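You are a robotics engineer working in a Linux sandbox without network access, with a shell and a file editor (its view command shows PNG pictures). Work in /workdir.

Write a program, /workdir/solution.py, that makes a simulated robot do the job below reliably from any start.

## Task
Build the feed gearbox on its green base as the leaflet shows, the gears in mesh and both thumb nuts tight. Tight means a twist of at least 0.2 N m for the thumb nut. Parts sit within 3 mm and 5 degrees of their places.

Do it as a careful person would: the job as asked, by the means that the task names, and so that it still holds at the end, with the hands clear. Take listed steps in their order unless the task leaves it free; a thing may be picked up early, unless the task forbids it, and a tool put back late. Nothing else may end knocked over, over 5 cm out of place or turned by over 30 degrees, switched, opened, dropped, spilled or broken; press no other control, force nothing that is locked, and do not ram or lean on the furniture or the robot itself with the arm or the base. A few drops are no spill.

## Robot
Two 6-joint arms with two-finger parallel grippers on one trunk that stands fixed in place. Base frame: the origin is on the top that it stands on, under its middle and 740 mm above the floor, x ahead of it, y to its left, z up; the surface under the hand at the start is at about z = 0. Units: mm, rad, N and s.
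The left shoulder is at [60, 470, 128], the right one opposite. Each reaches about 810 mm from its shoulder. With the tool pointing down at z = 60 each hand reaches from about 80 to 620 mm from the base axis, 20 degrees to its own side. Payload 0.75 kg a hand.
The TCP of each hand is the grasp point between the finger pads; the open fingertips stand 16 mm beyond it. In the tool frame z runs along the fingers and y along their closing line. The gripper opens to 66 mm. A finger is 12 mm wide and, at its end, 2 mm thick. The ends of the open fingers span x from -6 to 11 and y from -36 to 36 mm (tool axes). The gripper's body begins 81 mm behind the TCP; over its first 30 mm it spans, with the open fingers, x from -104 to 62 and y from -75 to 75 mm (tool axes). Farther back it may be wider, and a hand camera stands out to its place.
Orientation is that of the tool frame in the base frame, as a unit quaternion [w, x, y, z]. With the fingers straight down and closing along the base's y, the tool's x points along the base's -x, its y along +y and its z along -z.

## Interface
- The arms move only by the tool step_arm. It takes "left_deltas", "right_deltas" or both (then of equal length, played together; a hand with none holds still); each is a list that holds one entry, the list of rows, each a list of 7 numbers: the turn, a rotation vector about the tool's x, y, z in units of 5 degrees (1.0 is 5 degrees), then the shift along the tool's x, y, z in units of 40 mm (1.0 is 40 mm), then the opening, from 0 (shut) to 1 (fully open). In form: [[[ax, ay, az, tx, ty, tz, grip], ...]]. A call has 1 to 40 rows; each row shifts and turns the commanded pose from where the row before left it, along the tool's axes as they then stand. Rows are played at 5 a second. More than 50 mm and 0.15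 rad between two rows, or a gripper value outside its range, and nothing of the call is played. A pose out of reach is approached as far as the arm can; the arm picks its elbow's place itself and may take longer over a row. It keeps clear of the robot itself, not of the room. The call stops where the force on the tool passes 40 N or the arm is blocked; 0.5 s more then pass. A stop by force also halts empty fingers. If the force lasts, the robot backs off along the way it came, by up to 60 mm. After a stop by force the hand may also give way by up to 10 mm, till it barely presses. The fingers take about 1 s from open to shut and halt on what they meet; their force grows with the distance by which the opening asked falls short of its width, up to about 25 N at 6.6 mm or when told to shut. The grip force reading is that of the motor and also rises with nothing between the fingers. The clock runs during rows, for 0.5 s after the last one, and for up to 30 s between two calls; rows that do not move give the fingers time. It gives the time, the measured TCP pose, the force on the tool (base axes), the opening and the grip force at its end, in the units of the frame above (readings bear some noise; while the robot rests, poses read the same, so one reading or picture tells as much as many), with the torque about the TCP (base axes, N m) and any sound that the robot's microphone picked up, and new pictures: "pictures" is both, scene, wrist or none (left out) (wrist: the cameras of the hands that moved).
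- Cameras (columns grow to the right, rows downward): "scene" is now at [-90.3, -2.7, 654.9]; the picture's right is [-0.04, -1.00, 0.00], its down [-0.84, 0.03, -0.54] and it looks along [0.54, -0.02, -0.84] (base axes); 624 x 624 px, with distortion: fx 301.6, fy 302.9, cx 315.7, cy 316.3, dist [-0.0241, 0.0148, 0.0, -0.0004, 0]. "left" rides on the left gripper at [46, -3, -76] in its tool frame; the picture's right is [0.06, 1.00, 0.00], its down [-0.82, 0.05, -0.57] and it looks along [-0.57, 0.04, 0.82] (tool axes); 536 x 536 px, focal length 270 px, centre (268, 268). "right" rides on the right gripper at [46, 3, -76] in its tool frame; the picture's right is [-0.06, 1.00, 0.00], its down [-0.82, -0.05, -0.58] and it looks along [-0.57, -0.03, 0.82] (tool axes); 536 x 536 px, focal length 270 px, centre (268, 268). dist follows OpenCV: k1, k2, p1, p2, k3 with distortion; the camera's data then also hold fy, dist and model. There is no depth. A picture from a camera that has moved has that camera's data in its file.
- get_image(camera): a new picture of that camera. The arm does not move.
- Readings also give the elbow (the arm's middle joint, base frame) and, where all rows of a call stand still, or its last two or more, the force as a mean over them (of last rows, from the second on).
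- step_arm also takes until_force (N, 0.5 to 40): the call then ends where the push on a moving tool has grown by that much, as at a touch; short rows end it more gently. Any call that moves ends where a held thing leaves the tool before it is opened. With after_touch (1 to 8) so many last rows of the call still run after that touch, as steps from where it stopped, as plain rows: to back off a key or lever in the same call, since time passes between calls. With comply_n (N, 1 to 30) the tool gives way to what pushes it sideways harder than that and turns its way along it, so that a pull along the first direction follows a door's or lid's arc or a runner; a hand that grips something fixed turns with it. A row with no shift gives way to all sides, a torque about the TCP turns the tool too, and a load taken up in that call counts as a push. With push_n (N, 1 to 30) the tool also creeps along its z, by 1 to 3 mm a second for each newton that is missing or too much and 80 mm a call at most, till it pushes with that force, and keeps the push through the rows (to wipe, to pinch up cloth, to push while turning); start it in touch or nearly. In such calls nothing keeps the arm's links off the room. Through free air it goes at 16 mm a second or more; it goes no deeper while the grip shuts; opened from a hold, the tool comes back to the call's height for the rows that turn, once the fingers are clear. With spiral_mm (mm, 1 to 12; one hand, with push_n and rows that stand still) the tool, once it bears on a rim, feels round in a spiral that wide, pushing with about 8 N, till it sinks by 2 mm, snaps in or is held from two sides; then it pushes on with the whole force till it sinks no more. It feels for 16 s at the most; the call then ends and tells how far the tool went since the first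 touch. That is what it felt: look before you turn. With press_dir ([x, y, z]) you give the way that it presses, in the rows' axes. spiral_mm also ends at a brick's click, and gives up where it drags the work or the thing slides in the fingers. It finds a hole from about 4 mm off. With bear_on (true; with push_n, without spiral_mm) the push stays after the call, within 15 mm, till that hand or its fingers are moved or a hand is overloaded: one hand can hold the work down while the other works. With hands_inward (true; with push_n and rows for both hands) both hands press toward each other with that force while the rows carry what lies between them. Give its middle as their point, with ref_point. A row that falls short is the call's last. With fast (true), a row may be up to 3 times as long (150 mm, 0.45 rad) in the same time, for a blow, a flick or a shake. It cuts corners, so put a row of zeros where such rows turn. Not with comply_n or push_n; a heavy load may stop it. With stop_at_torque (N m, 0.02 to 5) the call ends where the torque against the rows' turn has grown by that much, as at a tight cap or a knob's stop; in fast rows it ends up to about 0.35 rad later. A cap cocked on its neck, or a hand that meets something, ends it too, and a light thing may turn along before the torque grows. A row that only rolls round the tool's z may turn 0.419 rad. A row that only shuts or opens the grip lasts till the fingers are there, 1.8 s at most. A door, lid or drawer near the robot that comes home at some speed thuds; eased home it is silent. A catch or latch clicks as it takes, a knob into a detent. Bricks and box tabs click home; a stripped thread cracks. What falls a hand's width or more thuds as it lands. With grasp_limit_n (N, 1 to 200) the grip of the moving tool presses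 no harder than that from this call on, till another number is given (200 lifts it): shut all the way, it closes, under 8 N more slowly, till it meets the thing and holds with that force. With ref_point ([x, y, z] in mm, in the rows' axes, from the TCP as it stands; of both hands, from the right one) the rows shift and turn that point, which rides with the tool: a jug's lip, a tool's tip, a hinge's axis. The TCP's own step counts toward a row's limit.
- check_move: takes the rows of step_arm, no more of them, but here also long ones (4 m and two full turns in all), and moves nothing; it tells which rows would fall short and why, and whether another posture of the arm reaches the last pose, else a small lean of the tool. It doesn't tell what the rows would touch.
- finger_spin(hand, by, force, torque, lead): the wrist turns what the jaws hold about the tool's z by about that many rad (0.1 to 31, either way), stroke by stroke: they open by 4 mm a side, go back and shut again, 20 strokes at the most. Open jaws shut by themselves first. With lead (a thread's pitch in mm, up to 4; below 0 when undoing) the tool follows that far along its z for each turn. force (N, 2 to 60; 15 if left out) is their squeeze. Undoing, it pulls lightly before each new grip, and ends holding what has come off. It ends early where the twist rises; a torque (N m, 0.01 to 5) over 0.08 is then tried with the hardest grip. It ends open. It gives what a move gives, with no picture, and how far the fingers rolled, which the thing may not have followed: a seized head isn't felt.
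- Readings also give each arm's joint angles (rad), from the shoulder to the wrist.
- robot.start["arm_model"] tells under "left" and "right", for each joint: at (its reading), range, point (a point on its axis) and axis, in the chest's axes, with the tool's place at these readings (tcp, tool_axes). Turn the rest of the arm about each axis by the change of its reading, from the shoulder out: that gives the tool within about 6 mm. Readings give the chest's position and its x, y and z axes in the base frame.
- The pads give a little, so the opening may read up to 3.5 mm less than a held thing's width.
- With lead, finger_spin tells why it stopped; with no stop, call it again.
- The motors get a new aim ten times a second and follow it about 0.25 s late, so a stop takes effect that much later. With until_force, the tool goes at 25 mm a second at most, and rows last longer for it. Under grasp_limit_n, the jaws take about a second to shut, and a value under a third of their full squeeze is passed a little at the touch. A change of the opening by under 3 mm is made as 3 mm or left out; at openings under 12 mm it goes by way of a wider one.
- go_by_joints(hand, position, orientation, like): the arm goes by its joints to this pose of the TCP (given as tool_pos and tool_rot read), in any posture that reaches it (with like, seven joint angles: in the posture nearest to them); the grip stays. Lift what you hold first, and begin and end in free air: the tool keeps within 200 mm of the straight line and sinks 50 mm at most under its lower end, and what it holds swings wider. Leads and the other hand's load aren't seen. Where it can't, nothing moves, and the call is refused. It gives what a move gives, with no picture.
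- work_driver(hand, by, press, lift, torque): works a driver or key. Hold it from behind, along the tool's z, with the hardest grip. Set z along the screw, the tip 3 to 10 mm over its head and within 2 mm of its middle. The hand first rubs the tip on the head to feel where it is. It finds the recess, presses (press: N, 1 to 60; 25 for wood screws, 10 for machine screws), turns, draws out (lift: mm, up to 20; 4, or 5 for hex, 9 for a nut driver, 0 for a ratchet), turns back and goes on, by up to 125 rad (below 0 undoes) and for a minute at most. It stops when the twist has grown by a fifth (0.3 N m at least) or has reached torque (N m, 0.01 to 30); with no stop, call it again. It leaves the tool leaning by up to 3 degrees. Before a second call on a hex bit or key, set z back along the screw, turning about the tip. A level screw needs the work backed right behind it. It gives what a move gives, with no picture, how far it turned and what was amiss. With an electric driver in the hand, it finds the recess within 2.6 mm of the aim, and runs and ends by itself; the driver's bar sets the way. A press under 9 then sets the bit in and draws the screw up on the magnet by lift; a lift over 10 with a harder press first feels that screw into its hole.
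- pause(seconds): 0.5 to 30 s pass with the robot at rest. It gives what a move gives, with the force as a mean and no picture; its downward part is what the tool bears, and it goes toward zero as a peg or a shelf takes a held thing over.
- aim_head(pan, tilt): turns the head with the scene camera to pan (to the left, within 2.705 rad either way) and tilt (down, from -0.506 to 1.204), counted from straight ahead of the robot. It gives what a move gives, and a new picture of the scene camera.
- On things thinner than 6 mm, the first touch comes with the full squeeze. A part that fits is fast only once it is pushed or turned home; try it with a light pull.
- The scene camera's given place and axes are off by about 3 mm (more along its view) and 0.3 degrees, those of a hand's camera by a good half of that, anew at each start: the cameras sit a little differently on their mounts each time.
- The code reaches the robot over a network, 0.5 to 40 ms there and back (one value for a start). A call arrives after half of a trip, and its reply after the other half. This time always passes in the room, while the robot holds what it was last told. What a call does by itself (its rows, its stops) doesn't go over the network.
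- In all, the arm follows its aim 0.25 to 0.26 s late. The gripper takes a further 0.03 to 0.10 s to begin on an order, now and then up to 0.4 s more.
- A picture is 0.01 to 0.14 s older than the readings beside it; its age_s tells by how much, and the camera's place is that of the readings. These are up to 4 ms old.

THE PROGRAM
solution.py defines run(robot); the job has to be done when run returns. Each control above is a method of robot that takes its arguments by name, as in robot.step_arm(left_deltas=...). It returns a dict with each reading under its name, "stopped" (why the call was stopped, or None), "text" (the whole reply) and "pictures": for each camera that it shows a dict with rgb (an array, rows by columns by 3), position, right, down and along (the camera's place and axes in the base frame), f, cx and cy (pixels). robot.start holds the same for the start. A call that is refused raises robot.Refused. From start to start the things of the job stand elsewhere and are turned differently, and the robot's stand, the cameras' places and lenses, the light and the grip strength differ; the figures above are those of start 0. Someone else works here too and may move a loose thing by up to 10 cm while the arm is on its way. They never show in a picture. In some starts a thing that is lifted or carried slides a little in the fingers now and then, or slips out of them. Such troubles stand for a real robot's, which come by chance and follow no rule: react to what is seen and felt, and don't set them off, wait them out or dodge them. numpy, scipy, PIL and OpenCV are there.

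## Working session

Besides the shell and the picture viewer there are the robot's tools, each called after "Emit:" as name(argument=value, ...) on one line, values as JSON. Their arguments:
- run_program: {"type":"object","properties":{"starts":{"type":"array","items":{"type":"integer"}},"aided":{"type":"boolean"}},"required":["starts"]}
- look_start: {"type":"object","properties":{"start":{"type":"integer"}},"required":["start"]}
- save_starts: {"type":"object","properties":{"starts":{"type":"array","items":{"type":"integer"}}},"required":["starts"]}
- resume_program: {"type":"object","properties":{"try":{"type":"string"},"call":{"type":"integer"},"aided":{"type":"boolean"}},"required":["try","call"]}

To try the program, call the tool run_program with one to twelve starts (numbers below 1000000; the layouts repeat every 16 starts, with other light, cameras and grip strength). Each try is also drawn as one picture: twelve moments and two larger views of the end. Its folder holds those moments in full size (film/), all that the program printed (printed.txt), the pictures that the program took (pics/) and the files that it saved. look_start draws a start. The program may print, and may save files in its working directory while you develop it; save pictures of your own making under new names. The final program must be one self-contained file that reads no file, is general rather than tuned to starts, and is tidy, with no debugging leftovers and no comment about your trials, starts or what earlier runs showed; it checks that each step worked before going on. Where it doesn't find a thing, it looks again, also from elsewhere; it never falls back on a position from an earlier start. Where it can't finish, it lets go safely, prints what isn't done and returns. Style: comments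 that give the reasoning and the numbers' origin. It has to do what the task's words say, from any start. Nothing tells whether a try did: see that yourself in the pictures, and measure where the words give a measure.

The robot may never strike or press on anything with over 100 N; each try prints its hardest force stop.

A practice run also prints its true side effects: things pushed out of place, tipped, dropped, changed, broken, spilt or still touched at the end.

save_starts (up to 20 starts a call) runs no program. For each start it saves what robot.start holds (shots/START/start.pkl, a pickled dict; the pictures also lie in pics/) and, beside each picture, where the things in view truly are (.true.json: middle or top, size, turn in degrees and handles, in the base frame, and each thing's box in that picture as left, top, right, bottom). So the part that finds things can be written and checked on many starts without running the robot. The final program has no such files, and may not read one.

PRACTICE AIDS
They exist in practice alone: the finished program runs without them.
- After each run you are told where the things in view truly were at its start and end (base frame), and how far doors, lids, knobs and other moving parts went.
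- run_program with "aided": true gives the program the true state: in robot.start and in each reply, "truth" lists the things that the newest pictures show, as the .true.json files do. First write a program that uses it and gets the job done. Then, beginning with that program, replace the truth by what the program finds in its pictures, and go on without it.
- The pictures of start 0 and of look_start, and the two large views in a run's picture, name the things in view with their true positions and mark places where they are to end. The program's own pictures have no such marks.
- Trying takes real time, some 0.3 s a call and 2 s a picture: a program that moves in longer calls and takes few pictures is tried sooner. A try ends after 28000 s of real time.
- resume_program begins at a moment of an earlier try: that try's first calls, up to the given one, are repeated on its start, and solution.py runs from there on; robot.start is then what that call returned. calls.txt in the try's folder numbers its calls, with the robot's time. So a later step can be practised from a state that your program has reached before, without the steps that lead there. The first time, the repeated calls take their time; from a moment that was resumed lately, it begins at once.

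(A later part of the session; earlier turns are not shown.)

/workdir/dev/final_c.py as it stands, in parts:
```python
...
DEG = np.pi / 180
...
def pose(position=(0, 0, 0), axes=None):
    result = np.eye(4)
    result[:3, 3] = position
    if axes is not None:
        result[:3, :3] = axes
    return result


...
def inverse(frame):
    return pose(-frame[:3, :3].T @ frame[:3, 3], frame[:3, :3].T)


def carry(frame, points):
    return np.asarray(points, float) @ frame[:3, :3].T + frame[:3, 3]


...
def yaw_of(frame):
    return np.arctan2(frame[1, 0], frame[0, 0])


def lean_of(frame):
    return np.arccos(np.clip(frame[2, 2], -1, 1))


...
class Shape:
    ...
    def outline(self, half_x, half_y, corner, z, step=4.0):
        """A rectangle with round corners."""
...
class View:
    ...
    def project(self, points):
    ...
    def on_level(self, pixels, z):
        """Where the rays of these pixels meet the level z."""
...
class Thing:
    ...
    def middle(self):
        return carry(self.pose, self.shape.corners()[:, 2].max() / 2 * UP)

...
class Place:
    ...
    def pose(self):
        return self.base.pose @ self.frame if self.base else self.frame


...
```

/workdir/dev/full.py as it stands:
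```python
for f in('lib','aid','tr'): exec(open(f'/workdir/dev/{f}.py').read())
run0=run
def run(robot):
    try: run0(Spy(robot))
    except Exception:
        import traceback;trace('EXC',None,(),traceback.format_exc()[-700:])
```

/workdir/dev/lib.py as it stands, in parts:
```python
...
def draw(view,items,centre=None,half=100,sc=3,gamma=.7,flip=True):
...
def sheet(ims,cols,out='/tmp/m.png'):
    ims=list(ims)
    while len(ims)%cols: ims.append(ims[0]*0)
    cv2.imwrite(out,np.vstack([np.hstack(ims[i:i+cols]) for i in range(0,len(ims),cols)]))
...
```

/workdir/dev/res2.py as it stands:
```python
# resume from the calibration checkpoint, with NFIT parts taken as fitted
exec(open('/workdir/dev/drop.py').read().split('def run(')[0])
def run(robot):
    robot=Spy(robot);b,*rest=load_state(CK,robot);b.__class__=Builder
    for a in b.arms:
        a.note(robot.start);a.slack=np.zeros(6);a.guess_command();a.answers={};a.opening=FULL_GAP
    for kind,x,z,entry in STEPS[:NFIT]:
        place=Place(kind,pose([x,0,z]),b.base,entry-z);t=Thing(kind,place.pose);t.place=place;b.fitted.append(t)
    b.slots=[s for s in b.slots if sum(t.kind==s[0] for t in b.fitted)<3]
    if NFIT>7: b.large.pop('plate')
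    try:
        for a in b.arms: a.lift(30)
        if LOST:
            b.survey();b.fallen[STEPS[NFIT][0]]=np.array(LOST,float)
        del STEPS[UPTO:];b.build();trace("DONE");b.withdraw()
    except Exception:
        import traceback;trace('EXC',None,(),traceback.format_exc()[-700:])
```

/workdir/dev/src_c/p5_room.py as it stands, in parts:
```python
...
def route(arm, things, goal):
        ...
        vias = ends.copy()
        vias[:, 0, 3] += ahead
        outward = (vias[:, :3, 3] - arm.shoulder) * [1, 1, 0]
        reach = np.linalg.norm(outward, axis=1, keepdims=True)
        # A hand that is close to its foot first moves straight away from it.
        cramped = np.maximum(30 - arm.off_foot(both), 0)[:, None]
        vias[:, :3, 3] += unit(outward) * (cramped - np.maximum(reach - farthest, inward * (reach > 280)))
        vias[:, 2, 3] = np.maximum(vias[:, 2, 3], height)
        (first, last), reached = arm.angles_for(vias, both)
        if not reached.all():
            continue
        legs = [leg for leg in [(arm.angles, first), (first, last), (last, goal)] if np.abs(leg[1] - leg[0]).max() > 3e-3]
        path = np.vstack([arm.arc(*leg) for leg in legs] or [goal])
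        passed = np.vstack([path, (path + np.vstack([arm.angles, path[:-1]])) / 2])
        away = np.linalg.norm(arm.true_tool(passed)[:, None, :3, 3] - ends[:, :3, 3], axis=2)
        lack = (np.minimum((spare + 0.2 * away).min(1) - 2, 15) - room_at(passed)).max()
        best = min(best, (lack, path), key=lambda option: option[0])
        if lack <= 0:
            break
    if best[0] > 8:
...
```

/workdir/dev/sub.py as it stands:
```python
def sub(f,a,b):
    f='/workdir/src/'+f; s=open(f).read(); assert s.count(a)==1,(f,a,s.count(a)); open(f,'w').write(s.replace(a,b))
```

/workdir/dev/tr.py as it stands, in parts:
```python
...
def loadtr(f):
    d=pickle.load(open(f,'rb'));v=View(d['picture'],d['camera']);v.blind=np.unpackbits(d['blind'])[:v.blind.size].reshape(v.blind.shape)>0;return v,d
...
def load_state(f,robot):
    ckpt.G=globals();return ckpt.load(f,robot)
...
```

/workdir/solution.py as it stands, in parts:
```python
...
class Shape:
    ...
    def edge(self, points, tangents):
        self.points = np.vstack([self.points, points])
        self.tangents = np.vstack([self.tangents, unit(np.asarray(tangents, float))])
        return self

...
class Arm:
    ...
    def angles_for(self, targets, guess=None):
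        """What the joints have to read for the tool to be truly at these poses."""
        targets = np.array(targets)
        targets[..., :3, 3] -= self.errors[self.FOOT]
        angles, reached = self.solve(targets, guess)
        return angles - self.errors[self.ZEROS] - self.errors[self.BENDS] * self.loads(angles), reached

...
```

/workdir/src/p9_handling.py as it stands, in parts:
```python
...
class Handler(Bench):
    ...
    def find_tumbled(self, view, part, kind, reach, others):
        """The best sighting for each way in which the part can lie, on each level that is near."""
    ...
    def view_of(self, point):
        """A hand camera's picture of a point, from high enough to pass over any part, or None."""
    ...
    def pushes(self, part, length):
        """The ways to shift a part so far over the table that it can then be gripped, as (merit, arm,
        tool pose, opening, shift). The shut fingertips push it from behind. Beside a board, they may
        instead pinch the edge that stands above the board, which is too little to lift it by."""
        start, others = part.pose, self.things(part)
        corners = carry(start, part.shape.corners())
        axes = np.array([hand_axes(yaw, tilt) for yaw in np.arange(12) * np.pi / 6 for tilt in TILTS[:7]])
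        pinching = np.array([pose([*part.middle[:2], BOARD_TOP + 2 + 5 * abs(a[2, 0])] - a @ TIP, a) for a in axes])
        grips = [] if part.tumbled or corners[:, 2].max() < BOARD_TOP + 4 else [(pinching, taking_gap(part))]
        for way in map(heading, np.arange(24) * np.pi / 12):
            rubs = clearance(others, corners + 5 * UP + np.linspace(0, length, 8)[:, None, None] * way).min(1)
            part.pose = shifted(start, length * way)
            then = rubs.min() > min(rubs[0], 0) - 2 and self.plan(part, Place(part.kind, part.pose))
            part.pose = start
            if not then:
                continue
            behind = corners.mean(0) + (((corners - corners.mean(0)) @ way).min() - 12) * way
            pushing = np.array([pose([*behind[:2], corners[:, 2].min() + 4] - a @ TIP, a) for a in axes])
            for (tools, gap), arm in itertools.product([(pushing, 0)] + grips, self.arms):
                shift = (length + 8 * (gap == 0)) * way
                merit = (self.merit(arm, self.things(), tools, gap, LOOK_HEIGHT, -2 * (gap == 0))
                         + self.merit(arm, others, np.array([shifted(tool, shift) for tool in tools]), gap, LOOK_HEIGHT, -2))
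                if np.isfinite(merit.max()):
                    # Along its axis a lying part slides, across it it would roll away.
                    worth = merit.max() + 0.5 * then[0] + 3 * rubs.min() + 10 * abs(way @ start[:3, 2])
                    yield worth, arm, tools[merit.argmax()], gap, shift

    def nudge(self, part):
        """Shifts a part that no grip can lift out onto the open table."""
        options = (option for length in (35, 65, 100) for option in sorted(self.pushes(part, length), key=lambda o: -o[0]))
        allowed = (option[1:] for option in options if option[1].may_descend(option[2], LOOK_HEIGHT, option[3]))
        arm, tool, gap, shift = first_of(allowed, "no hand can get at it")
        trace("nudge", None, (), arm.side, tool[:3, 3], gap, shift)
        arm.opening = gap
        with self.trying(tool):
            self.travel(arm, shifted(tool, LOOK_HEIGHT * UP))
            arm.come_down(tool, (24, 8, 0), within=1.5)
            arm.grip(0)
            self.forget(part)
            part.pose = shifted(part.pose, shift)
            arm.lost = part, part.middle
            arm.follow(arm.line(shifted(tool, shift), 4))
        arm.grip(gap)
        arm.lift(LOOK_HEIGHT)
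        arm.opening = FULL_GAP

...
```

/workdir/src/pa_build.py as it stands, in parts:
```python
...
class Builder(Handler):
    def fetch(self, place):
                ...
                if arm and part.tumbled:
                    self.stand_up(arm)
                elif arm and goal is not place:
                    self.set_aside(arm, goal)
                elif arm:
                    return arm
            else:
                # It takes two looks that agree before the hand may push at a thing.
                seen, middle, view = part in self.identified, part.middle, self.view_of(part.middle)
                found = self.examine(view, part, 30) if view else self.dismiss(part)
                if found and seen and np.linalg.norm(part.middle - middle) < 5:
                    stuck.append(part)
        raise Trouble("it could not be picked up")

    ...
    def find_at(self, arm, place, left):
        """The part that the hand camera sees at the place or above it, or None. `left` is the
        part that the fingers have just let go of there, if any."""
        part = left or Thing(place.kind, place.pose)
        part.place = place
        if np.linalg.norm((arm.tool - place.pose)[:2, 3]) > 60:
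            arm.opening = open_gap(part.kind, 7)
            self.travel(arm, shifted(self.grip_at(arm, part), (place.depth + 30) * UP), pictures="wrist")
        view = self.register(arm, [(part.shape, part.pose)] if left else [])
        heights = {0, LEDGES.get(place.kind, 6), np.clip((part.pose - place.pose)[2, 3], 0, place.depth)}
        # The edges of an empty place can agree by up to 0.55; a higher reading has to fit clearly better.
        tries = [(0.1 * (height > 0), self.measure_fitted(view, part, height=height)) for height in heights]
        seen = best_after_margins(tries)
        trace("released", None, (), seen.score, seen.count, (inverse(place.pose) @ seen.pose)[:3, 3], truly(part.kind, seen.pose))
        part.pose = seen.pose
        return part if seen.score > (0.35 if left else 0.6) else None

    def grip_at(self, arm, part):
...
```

View /tmp/m.png

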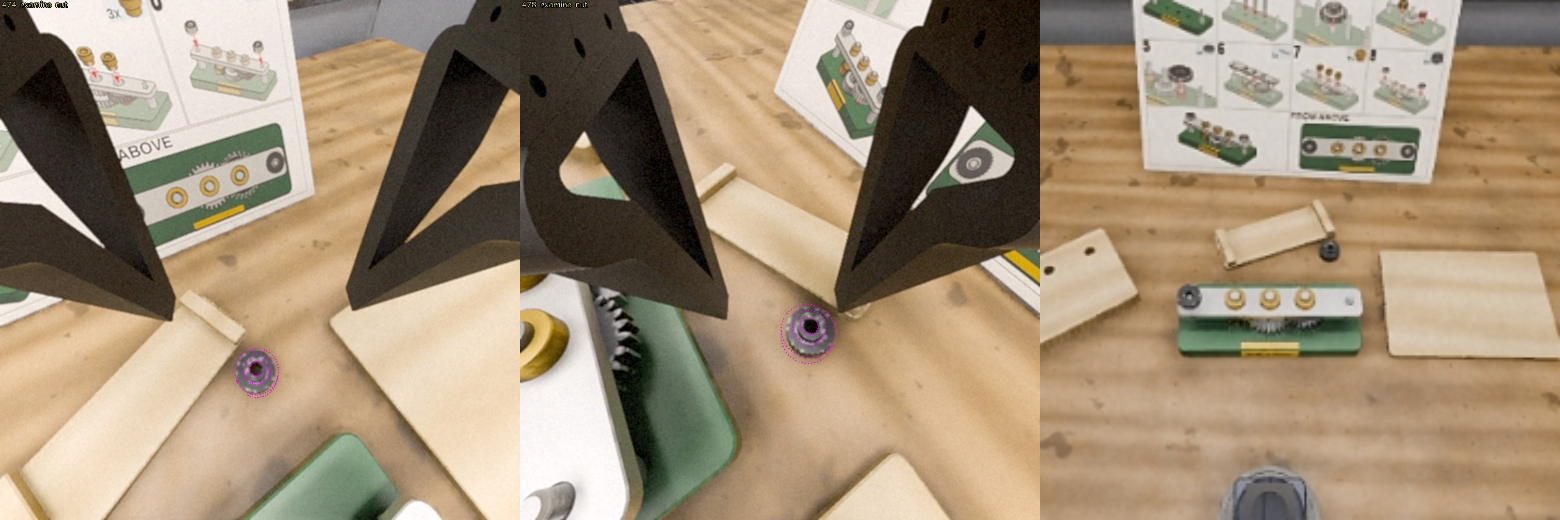

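```bash
cd /workdir; cat > /tmp/n3.py <<'E'
for f in('lib','aid','tr'): exec(open(f'/workdir/dev/{f}.py').read())
Dropper=Builder;SAVE=False
def trace(tag,view=None,items=(),*vals): print('  ',tag,*[np.round(v,2) if isinstance(v,(float,np.floating,np.ndarray)) else v for v in vals])
b,*_=load_state(sorted(glob.glob('/workdir/runs/054_start3/ck/*trouble*'))[-2],None)
rest=b.large['rest'];print(rest.pose[:3,3],yaw_of(rest.pose)/DEG)
rays=[];ims=[]
for n in (474,478):
    v,p=loadtr(f'/workdir/runs/054_start3/tr/{n}.pkl');c=Thing('nut',p['items'][0][1]).middle
    for z in (8,28): q=v.on_level(v.project(c),z);print(n,z,q,carry(inverse(rest.pose),q))
    ims.append(draw(v,[(Shape().outline(80,28,1,20).outline(80,28,1,0),rest.pose)],sc=1))
    print([(round(lean_of(w.pose)/DEG),round(w.score,2),w.count,Thing('nut',w.pose).middle.round().tolist()) for w in b.find_tumbled(v,Thing('nut',pose([326,-80,20]) if n==474 else pose([308,-75,0])),'nut',16,[])])
sheet(ims,2)
E
python3 /tmp/n3.py; sed -n 457,480p runs/054_start3/trace.txt | grep -a "hunt\|ways" | sed 's/np.float64//g; s/  */ /g' | cut -c1-200
```

```text
[328.94 -12.55  -0.  ] -82.99418905861883
474 8 [326.68 -80.67   8.  ] [ 67.33 -10.55   8.  ]
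474 28 [323.35 -78.57  28.  ] [ 64.85 -13.6   28.  ]
[(47, np.float64(0.0), 160, [328.0, -79.0, 11.0]), (46, np.float64(0.37), 162, [329.0, -81.0, 32.0]), (89, np.float64(0.0), 195, [322.0, -80.0, 14.0]), (90, np.float64(0.25), 192, [321.0, -80.0, 34.0]), (180, np.float64(0.0), 162, [327.0, -80.0, 9.0]), (179, np.float64(0.52), 160, [324.0, -79.0, 28.0])]
478 8 [326.22 -79.74   8.  ] [ 66.35 -10.9    8.  ]
478 28 [320.9 -84.2  28. ] [ 70.14 -16.72  28.  ]
[(46, np.float64(0.0), 178, [324.0, -82.0, 12.0]), (46, np.float64(0.39), 157, [322.0, -79.0, 32.0]), (90, np.float64(0.0), 194, [321.0, -83.0, 13.0]), (89, np.float64(0.23), 194, [318.0, -83.0, 33.0]), (180, np.float64(0.0), 163, [324.0, -78.0, 9.0]), (179, np.float64(0.4), 162, [321.0, -84.0, 28.0])]
457 c573 ways [(0, 0.15, 113), (46, (0.0), 87), (46, (0.07), 160), (90, (0.0), 77), (90, (0.03), 191), (180, (0.0), 57), (180, (0.16), 164)]
458 c573 hunt nut [383.32 -70.2 8.5 ] 0.16 164 [366.26 -79.83 28.45] 179.96 T[-81, -2, 64] tilt 1
459 c574 ways [(0, 0.16, 106), (46, (0.0), 100), (46, (0.13), 168), (90, (0.0), 114), (90, (0.06), 190), (180, (0.16), 160), (180, 0.0, 159)]
460 c574 hunt nut [379.31 -48.13 8.5 ] 0.16 160 [394.29 -62.93 8.53] 179.97 T[-109, -19, 83] tilt 1
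461 c574 ways [(0, 0.15, 109), (46, (0.0), 163), (46, (0.06), 172), (90, (0.0), 190), (90, (0.05), 191), (180, (0.11), 163), (180, 0.0, 167)]
462 c574 hunt nut [375.3 -26.07 8.5 ] 0.15 109 [383.34 -49.34 8.5 ] 0.31 T[-98, -33, 83] tilt 1
463 c575 ways [(19, 0.77, 35), (46, (0.0), 53), (46, (0.41), 158), (90, (0.08), 171), (90, 0.0, 197), (180, (0.0), 0), (180, (0.55), 162)]
464 c575 hunt nut [308.38 -77.73 28.5 ] 0.77 35 [327.36 -79.85 10.05] 19.34 T[-42, -2, 82] tilt 1
465 c575 ways [(1, 0.36, 108), (46, (0.0), 45), (46, (0.32), 160), (90, (0.0), 42), (92, (0.32), 175), (180, (0.0), 0), (180, (0.16), 137)]
466 c575 hunt nut [278.28 -82.16 8.5 ] 0.36 108 [257.24 -96.68 30.52] 0.60 T[28, 15, 61] tilt 1
468 c576 ways [(12, 0.73, 32), (46, (0.0), 55), (46, (0.37), 161), (90, (0.0), 70), (90, (0.22), 189), (180, (0.0), 0), (179, (0.42), 161)]
469 c576 ways [(0, 0.21, 124), (90, (0.05), 58), (90, (0.18), 105)]
473 c580 ways [(1, 0.55, 108), (46, (0.0), 68), (46, (0.37), 162), (90, (0.0), 70), (90, (0.25), 192), (180, (0.0), 0), (180, (0.54), 149)]
476 c583 ways [(2, 0.43, 108), (46, (0.0), 55), (46, (0.4), 157), (90, (0.0), 70), (90, (0.21), 194), (180, (0.0), 0), (179, (0.4), 162)]
477 c583 ways [(1, 0.22, 125), (90, (0.02), 58), (90, (0.16), 99)]
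480 c586 ways [(0, 0.13, 112), (46, (0.07), 166), (90, (0.08), 190), (180, (0.09), 163)]
```

View /tmp/m.png

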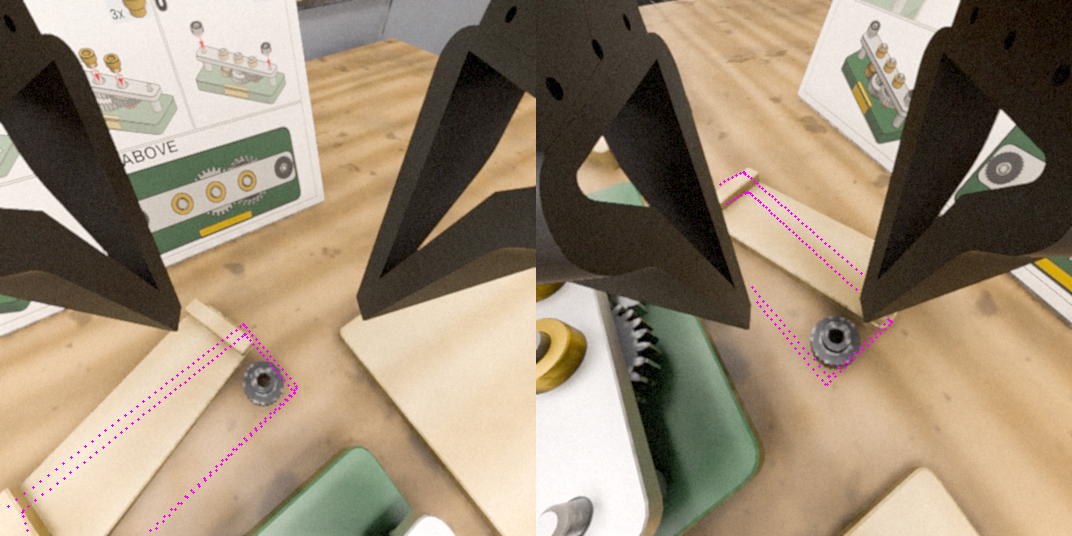

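```bash
cd /workdir; python3 - <<'E'
exec(open('/workdir/dev/sub.py').read())
sub('p5_room.py','''        (first, last), reached = arm.angles_for(vias, both)
        if not reached.all():
            continue
''','''        angles, reached = arm.angles_for(vias, both)
        if not reached.all():
            continue
        # The wrist may not have the roll to keep the hand's yaw at these points; then the yaw gives way.
        first, last = np.clip(angles, arm.limits[0] + 0.12, arm.limits[1] - 0.12)
''')
sub('pa_build.py','''        # The edges of an empty place can agree by up to 0.55; a higher reading has to fit clearly better.
        tries =''','''        # A reading above the seat has to fit clearly better.
        tries =''')
sub('pa_build.py','''        return part if seen.score > (0.35 if left else 0.6) else None
''','''        # An empty place agrees by up to 0.4, but a hole of the plate with a shaft in it by 0.65, against a bush's 0.9.
        return part if seen.score > (0.35 if left else 0.75 if part.kind == "bush" else 0.48) else None
''')
sub('pa_build.py','''                seen, middle, view = part in self.identified, part.middle, self.view_of(part.middle)
''','''                seen, middle = part in self.identified or part.kind == "plate", part.middle
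                view = self.view_of(middle)
''')
sub('p9_handling.py','''        for way in map(heading, np.arange(24) * np.pi / 12):
''','''        # The long plate only goes straight when it is pushed square to an edge.
        bearings = yaw_of(start) + np.arange(4) * np.pi / 2 if part.kind == "plate" else np.arange(24) * np.pi / 12
        for way in map(heading, bearings):
''')
sub('p9_handling.py','''        options = (option for length in (35, 65, 100) for option in sorted(self.pushes(part, length), key=lambda o: -o[0]))
''','''        options = (option for length in (35, 65, 100, 140)
                   for option in sorted(self.pushes(part, length), key=lambda option: -option[0]))
''')
E
ls runs/054_start9/ck | head -3; (echo "CK='/workdir/runs/054_start9/ck/019_step0.pkl';NFIT=7;UPTO=8;LOST=[291,52,0]"; cat dev/res2.py) > solution.py
```

```text
019_step0.pkl
034_step1.pkl
051_step2.pkl
```

Emit:
resume_program(try="054_start9", call=333, aided=true)

```text
start 9: the program ran to its end; ended at 924 s after 42 calls; force stops 0; side effects: none; picture: runs/055_start9/film.png
truly, at the start (base frame, mm): gear shaft middle [173.0, 337.0, 38.0], turned -91.0 degrees; flanged bush middle [109.0, 338.0, 30.0], turned -91.0 degrees; gear shaft middle [172.0, 281.0, 38.0], turned -91.0 degrees; flanged bush middle [108.0, 282.0, 30.0], turned -91.0 degrees; gear shaft middle [171.0, 225.0, 38.0], turned -91.0 degrees; flanged bush middle [107.0, 226.0, 30.0], turned -91.0 degrees; small pinion middle [391.0, -90.0, 13.0], turned -51.0 degrees; double gear middle [187.0, -130.0, 22.0], turned 139.0 degrees; spacer collar middle [436.0, -231.0, 7.0], turned -123.0 degrees; output gear middle [107.0, -261.0, 6.0], turned -5.0 degrees; bearing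 plate middle [359.0, 68.0, 25.0], turned -69.0 degrees; thumb nut middle [168.0, -276.0, 9.0], turned 13.0 degrees; thumb nut middle [403.0, -154.0, 9.0], turned -46.0 degrees; plate rest middle [359.0, 68.0, 10.0], turned -69.0 degrees; gear board middle [269.0, -198.0, 5.0], turned -90.0 degrees; leaflet middle [596.0, 87.0, 133.0], turned -77.0 degrees
truly, at the end (base frame, mm): gear shaft middle [230.0, 9.0, 40.0], turned 72.0 degrees; flanged bush middle [109.0, 338.0, 30.0], turned -91.0 degrees; gear shaft middle [230.0, 90.0, 40.0], turned -89.0 degrees; flanged bush middle [108.0, 282.0, 30.0], turned -91.0 degrees; gear shaft middle [230.0, 50.0, 40.0], turned -91.0 degrees; flanged bush middle [107.0, 226.0, 30.0], turned -91.0 degrees; small pinion middle [230.0, 90.0, 35.0], turned -29.0 degrees; double gear middle [230.0, 50.0, 35.0], turned 141.0 degrees; output gear middle [230.0, 9.0, 42.0], turned -7.0 degrees; bearing plate middle [230.0, 50.0, 54.0], turned -90.0 degrees; thumb nut middle [168.0, -276.0, 9.0], turned 13.0 degrees; thumb nut middle [403.0, -154.0, 9.0], turned -46.0 degrees; shaft board middle [140.0, 282.0, 10.0], turned -91.0 degrees; gear board middle [269.0, -198.0, 5.0], turned -90.0 degrees
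```

```bash
cd /workdir; cp dev/final_c.py solution.py; grep -av "register\|sink" runs/055_start9/trace.txt | sed 's/  */ /g' | cut -c1-150 | head -30; echo; sed -n 106,135p runs/054_start11/trace.txt | grep -av " ways " | sed 's/  */ /g' | cut -c1-150; sed -n 536,575p runs/054_start11/trace.txt | grep -av " ways " | sed 's/  */ /g' | cut -c1-150 | head -12; echo; sed -n 62,100p runs/054_start3/trace.txt | grep -av " ways " | sed 's/  */ /g' | cut -c1-150
```

```text
001 c4 survey [('plate', [287, 55])]
002 c5 examine plate plate 0.97 287 [299.67 56.58 -0.45] 1.34 T[0, -2, 0] tilt 0
003 c7 survey [('plate', [299, 56])]
004 c8 examine plate plate 0.98 264 [299.82 56.9 -0.62] 1.48 T[0, -2, 1] tilt 0
005 c10 survey []
006 c10 nudge left [306.7 -61.67 18.57] 0 [ -8.91 147.73 0. ]
007 c20 suspects [[290, 204, 0], [295, 298, 0], [291, 76, 0], [309, 78, 0], [295, -38, 0], [290, 204, 0]]
008 c20 survey [('plate', [280, 193])]
009 c21 examine plate plate 0.97 259 [292.75 199.86 -0.46] 1.12 T[1, -2, 0] tilt 0
010 c22 examine plate plate 0.97 246 [292.56 200.09 -0.77] 0.63 T[1, -2, 1] tilt 0
011 c25 closed 35.60 [-0.31 0.79 -0.24]
012 c26 hold plate 0.93 0.93 [-0.17 -0.07 -0.21 -0.43 -0.44 -0.01] 35.60 T[1, -2, 0] tilt 0
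013 c27 hold plate 0.88 0.88 [-0.22 -0.03 -0.18 -0.23 -0.45 0. ] 35.60 T[1, -2, 0] tilt 2
015 c29 hold plate 0.87 0.87 [-0.18 -0.04 -0.25 -0.28 -0.4 0. ] 35.60 T[1, -2, 0] tilt 1
017 c35 above [-1.01 -0.92 28.44] 0.37 [ 2.6 -5.2 -2.3]
023 c41 released 0.85 202 [-0.65 -0.04 0.13] T[1, -3, -1] tilt 0
024 c41 DONE 

106 c119 DROP pinion [308.68 -40.31 111.11]
107 c121 TROUBLE it slipped out of the fingers
108 c125 suspects [[374, -239, 0], [292, -107, 0], [309, -39, 0]]
109 c126 register 0.91 221 [ 0.28 0.38 0.57 0.18 0.19 -0.11]
110 c126 released 0.06 98 [-0.34 -0.48 -0.32] T[62, -140, -21] tilt 112
112 c129 hunt pinion [ 373.97 -239.93 12.21] 0.09 141 [ 385.9 -211.76 13.53] 177.99 T[-95, 108, 0] tilt 112
114 c130 hunt pinion [ 292.21 -107.5 13. ] 0.59 92 [ 289.49 -110.92 14.23] 113.01 T[2, 7, 0] tilt 112
116 c130 hunt pinion [309.01 -39.4 13. ] 0.62 60 [344.14 -15.42 17.86] 11.36 T[-53, -89, -4] tilt 112
117 c132 survey [('pinion', [298, -118])]
119 c133 examine pinion pinion 0.40 81 [ 299.56 -116.15 19.47] 113.10 T[1, 5, 0] tilt 112
120 c138 survey [('pinion', [294, -109])]
123 c139 examine bush pinion 0.56 91 bush 0.54 167 [ 282.66 -116.69 8.08] 72.43 T[-95, 332, 19] tilt 0
125 c142 hunt pinion [330. -50. 33.] 0.61 80 [347.02 -13.77 18.82] 9.74 T[-56, -90, -5] tilt 112
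127 c142 hunt pinion [280. -50. 13.] 0.39 76 [266.26 -37.08 36.34] 112.99 T[25, -67, -22] tilt 112
129 c142 hunt pinion [330. 0. 33.] 0.64 82 [341.71 23.21 19.47] 11.76 T[-51, -127, -5] tilt 112
131 c142 hunt pinion [280. 0. 13.] 0.63 15 [250.16 -13.36 13.12] 0.15 T[41, -91, 1] tilt 112
133 c142 hunt pinion [ 330. -100. 13.] 0.31 41 [ 355.34 -102.5 17.09] 11.24 T[-64, -2, -3] tilt 112
135 c142 hunt pinion [ 280. -100. 13.] 0.50 80 [ 289.91 -110.79 14.39] 113.00 T[1, 7, 0] tilt 112
536 c220 TROUBLE it was not found
537 c225 survey [('pinion', [294, -109])]
540 c226 examine pinion pinion 0.56 91 bush 0.51 158 [ 299.77 -116.3 19.17] 112.87 T[1, 6, 0] tilt 112
542 c228 examine pinion pinion 0.71 80 [ 297.66 -118.05 19.09] 113.26 T[3, 7, 0] tilt 112
543 c231 closed 31.10 [ 0.11 -0.79 0.55]
544 c232 hold pinion 0.54 0.60 SLID [-0.75 0.12 2.67 1.03 0.02 -1.69] 31.10 T[1, 6, 2] tilt 112
545 c233 hold pinion 0.62 0.62 [-0.02 0.09 -0.28 0.29 0.17 -0.59] 31.10 T[3, 9, 3] tilt 111
546 c236 laid -112.70 -90.00 -22.70 [-40. 50.] [-40. 50.] [ 475. -225. 0.] 5.24 [-0.63 0.18 0.63] T[4, 9, 3] tilt 88
547 c238 swung T[-1, 16, -2] tilt 113
548 c238 caged 0.51 114.16 T[2, 8, 0] tilt 113
549 c241 closed 31.10 [ 0.86 -0.04 1.53]
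550 c242 hold pinion 0.63 0.63 [-0.13 0.15 0.27 0.18 0.4 -2.62] 31.10 T[3, 8, 0] tilt 112

062 c69 DROP shaft [243.01 69.35 114.17]
063 c71 TROUBLE it slipped out of the fingers
064 c75 suspects [[260, 329, 3], [246, 157, 0], [282, 127, 0], [243, 67, 22]]
065 c76 register 0.89 332 [ 0.45 0.32 -0.25 -0.01 -0.03 -0.03]
066 c76 released -0.00 100 [-0.01 -0.04 0.06] T[6, -40, 1] tilt 0
068 c79 hunt shaft [260.74 329.69 37.14] 0.44 115 [279.87 335.9 25.86] 90.22 T[-4, -192, -20] tilt 90
070 c80 hunt shaft [246.42 157.26 33.4 ] 0.80 99 [269.52 143.46 5.88] 90.11 T[6, 1, 0] tilt 90
072 c80 hunt shaft [282.25 127.4 33.4 ] 0.80 100 [270.51 142.7 4.78] 90.88 T[5, 1, 1] tilt 90
074 c82 hunt shaft [243.79 67.43 55.4 ] 0.40 108 [273.11 74.86 28.15] 89.92 T[14, -13, -22] tilt 90
075 c84 survey [('shaft', [279, 27]), ('shaft', [244, 163]), ('nut', [312, -150]), ('nut', [413, -102]), ('nut', [262, -561])]
077 c85 examine shaft shaft 0.68 98 [278.01 28.33 6.17] 89.19 T[7, 0, -1] tilt 90
078 c87 survey [('shaft', [244, 163]), ('nut', [312, -150]), ('nut', [413, -102]), ('nut', [262, -561])]
080 c88 examine shaft shaft 0.84 95 [242.7 163.81 5.63] 90.54 T[7, 1, 1] tilt 90
081 c90 survey [('nut', [312, -150]), ('nut', [413, -102]), ('nut', [262, -561])]
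083 c91 examine nut nut 0.72 109 shaft 0.21 106 [ 316.66 -151.39 11.24] 0.39 T[5, 0, -1] tilt 0
084 c93 survey [('nut', [413, -102])]
086 c94 examine nut nut 0.69 109 shaft 0.18 121 [ 413.6 -100.57 1.12] 0.45 T[6, 0, -1] tilt 0
087 c96 survey []
088 c96 TROUBLE no hand can get at it
089 c98 survey [('shaft', [278, 28]), ('shaft', [242, 163])]
091 c99 examine shaft shaft 0.83 66 [280.8 27.3 5.91] 90.24 T[5, 1, 0] tilt 90
092 c101 survey [('shaft', [242, 163]), ('nut', [262, -561])]
094 c102 examine shaft shaft 0.85 101 [243.08 163.84 6.02] 89.90 T[7, 1, 0] tilt 90
096 c103 examine shaft shaft 0.83 99 [242.84 163.86 6.22] 89.79 T[7, 1, 0] tilt 90
097 c106 closed 10.70 [ 0.7 0.49 -0.29]
098 c107 hold shaft 0.81 0.81 [ 0.29 -0.32 -0.32 0.02 0.4 0.24] 10.70 T[8, 0, 0] tilt 90
099 c108 hold shaft 0.78 0.78 [ 0.26 -0.23 0.04 0.02 0.14 0.12] 10.70 T[6, 3, -1] tilt 90
100 c111 laid 89.84 90.00 -0.16 [-40. 50.] [-50. 65.] [450. 350. 0.] 0.52 [-1.15 0.41 -1.23] T[6, 2, 0] tilt 90
```

```bash
cd /workdir; for d in runs/0[0-3]*; do rm -rf $d/tr $d/ck; done; df -h /workdir | tail -1; cp dev/full.py solution.py
```

```text
/dev/vda        252G   19G   63G  23% /
```

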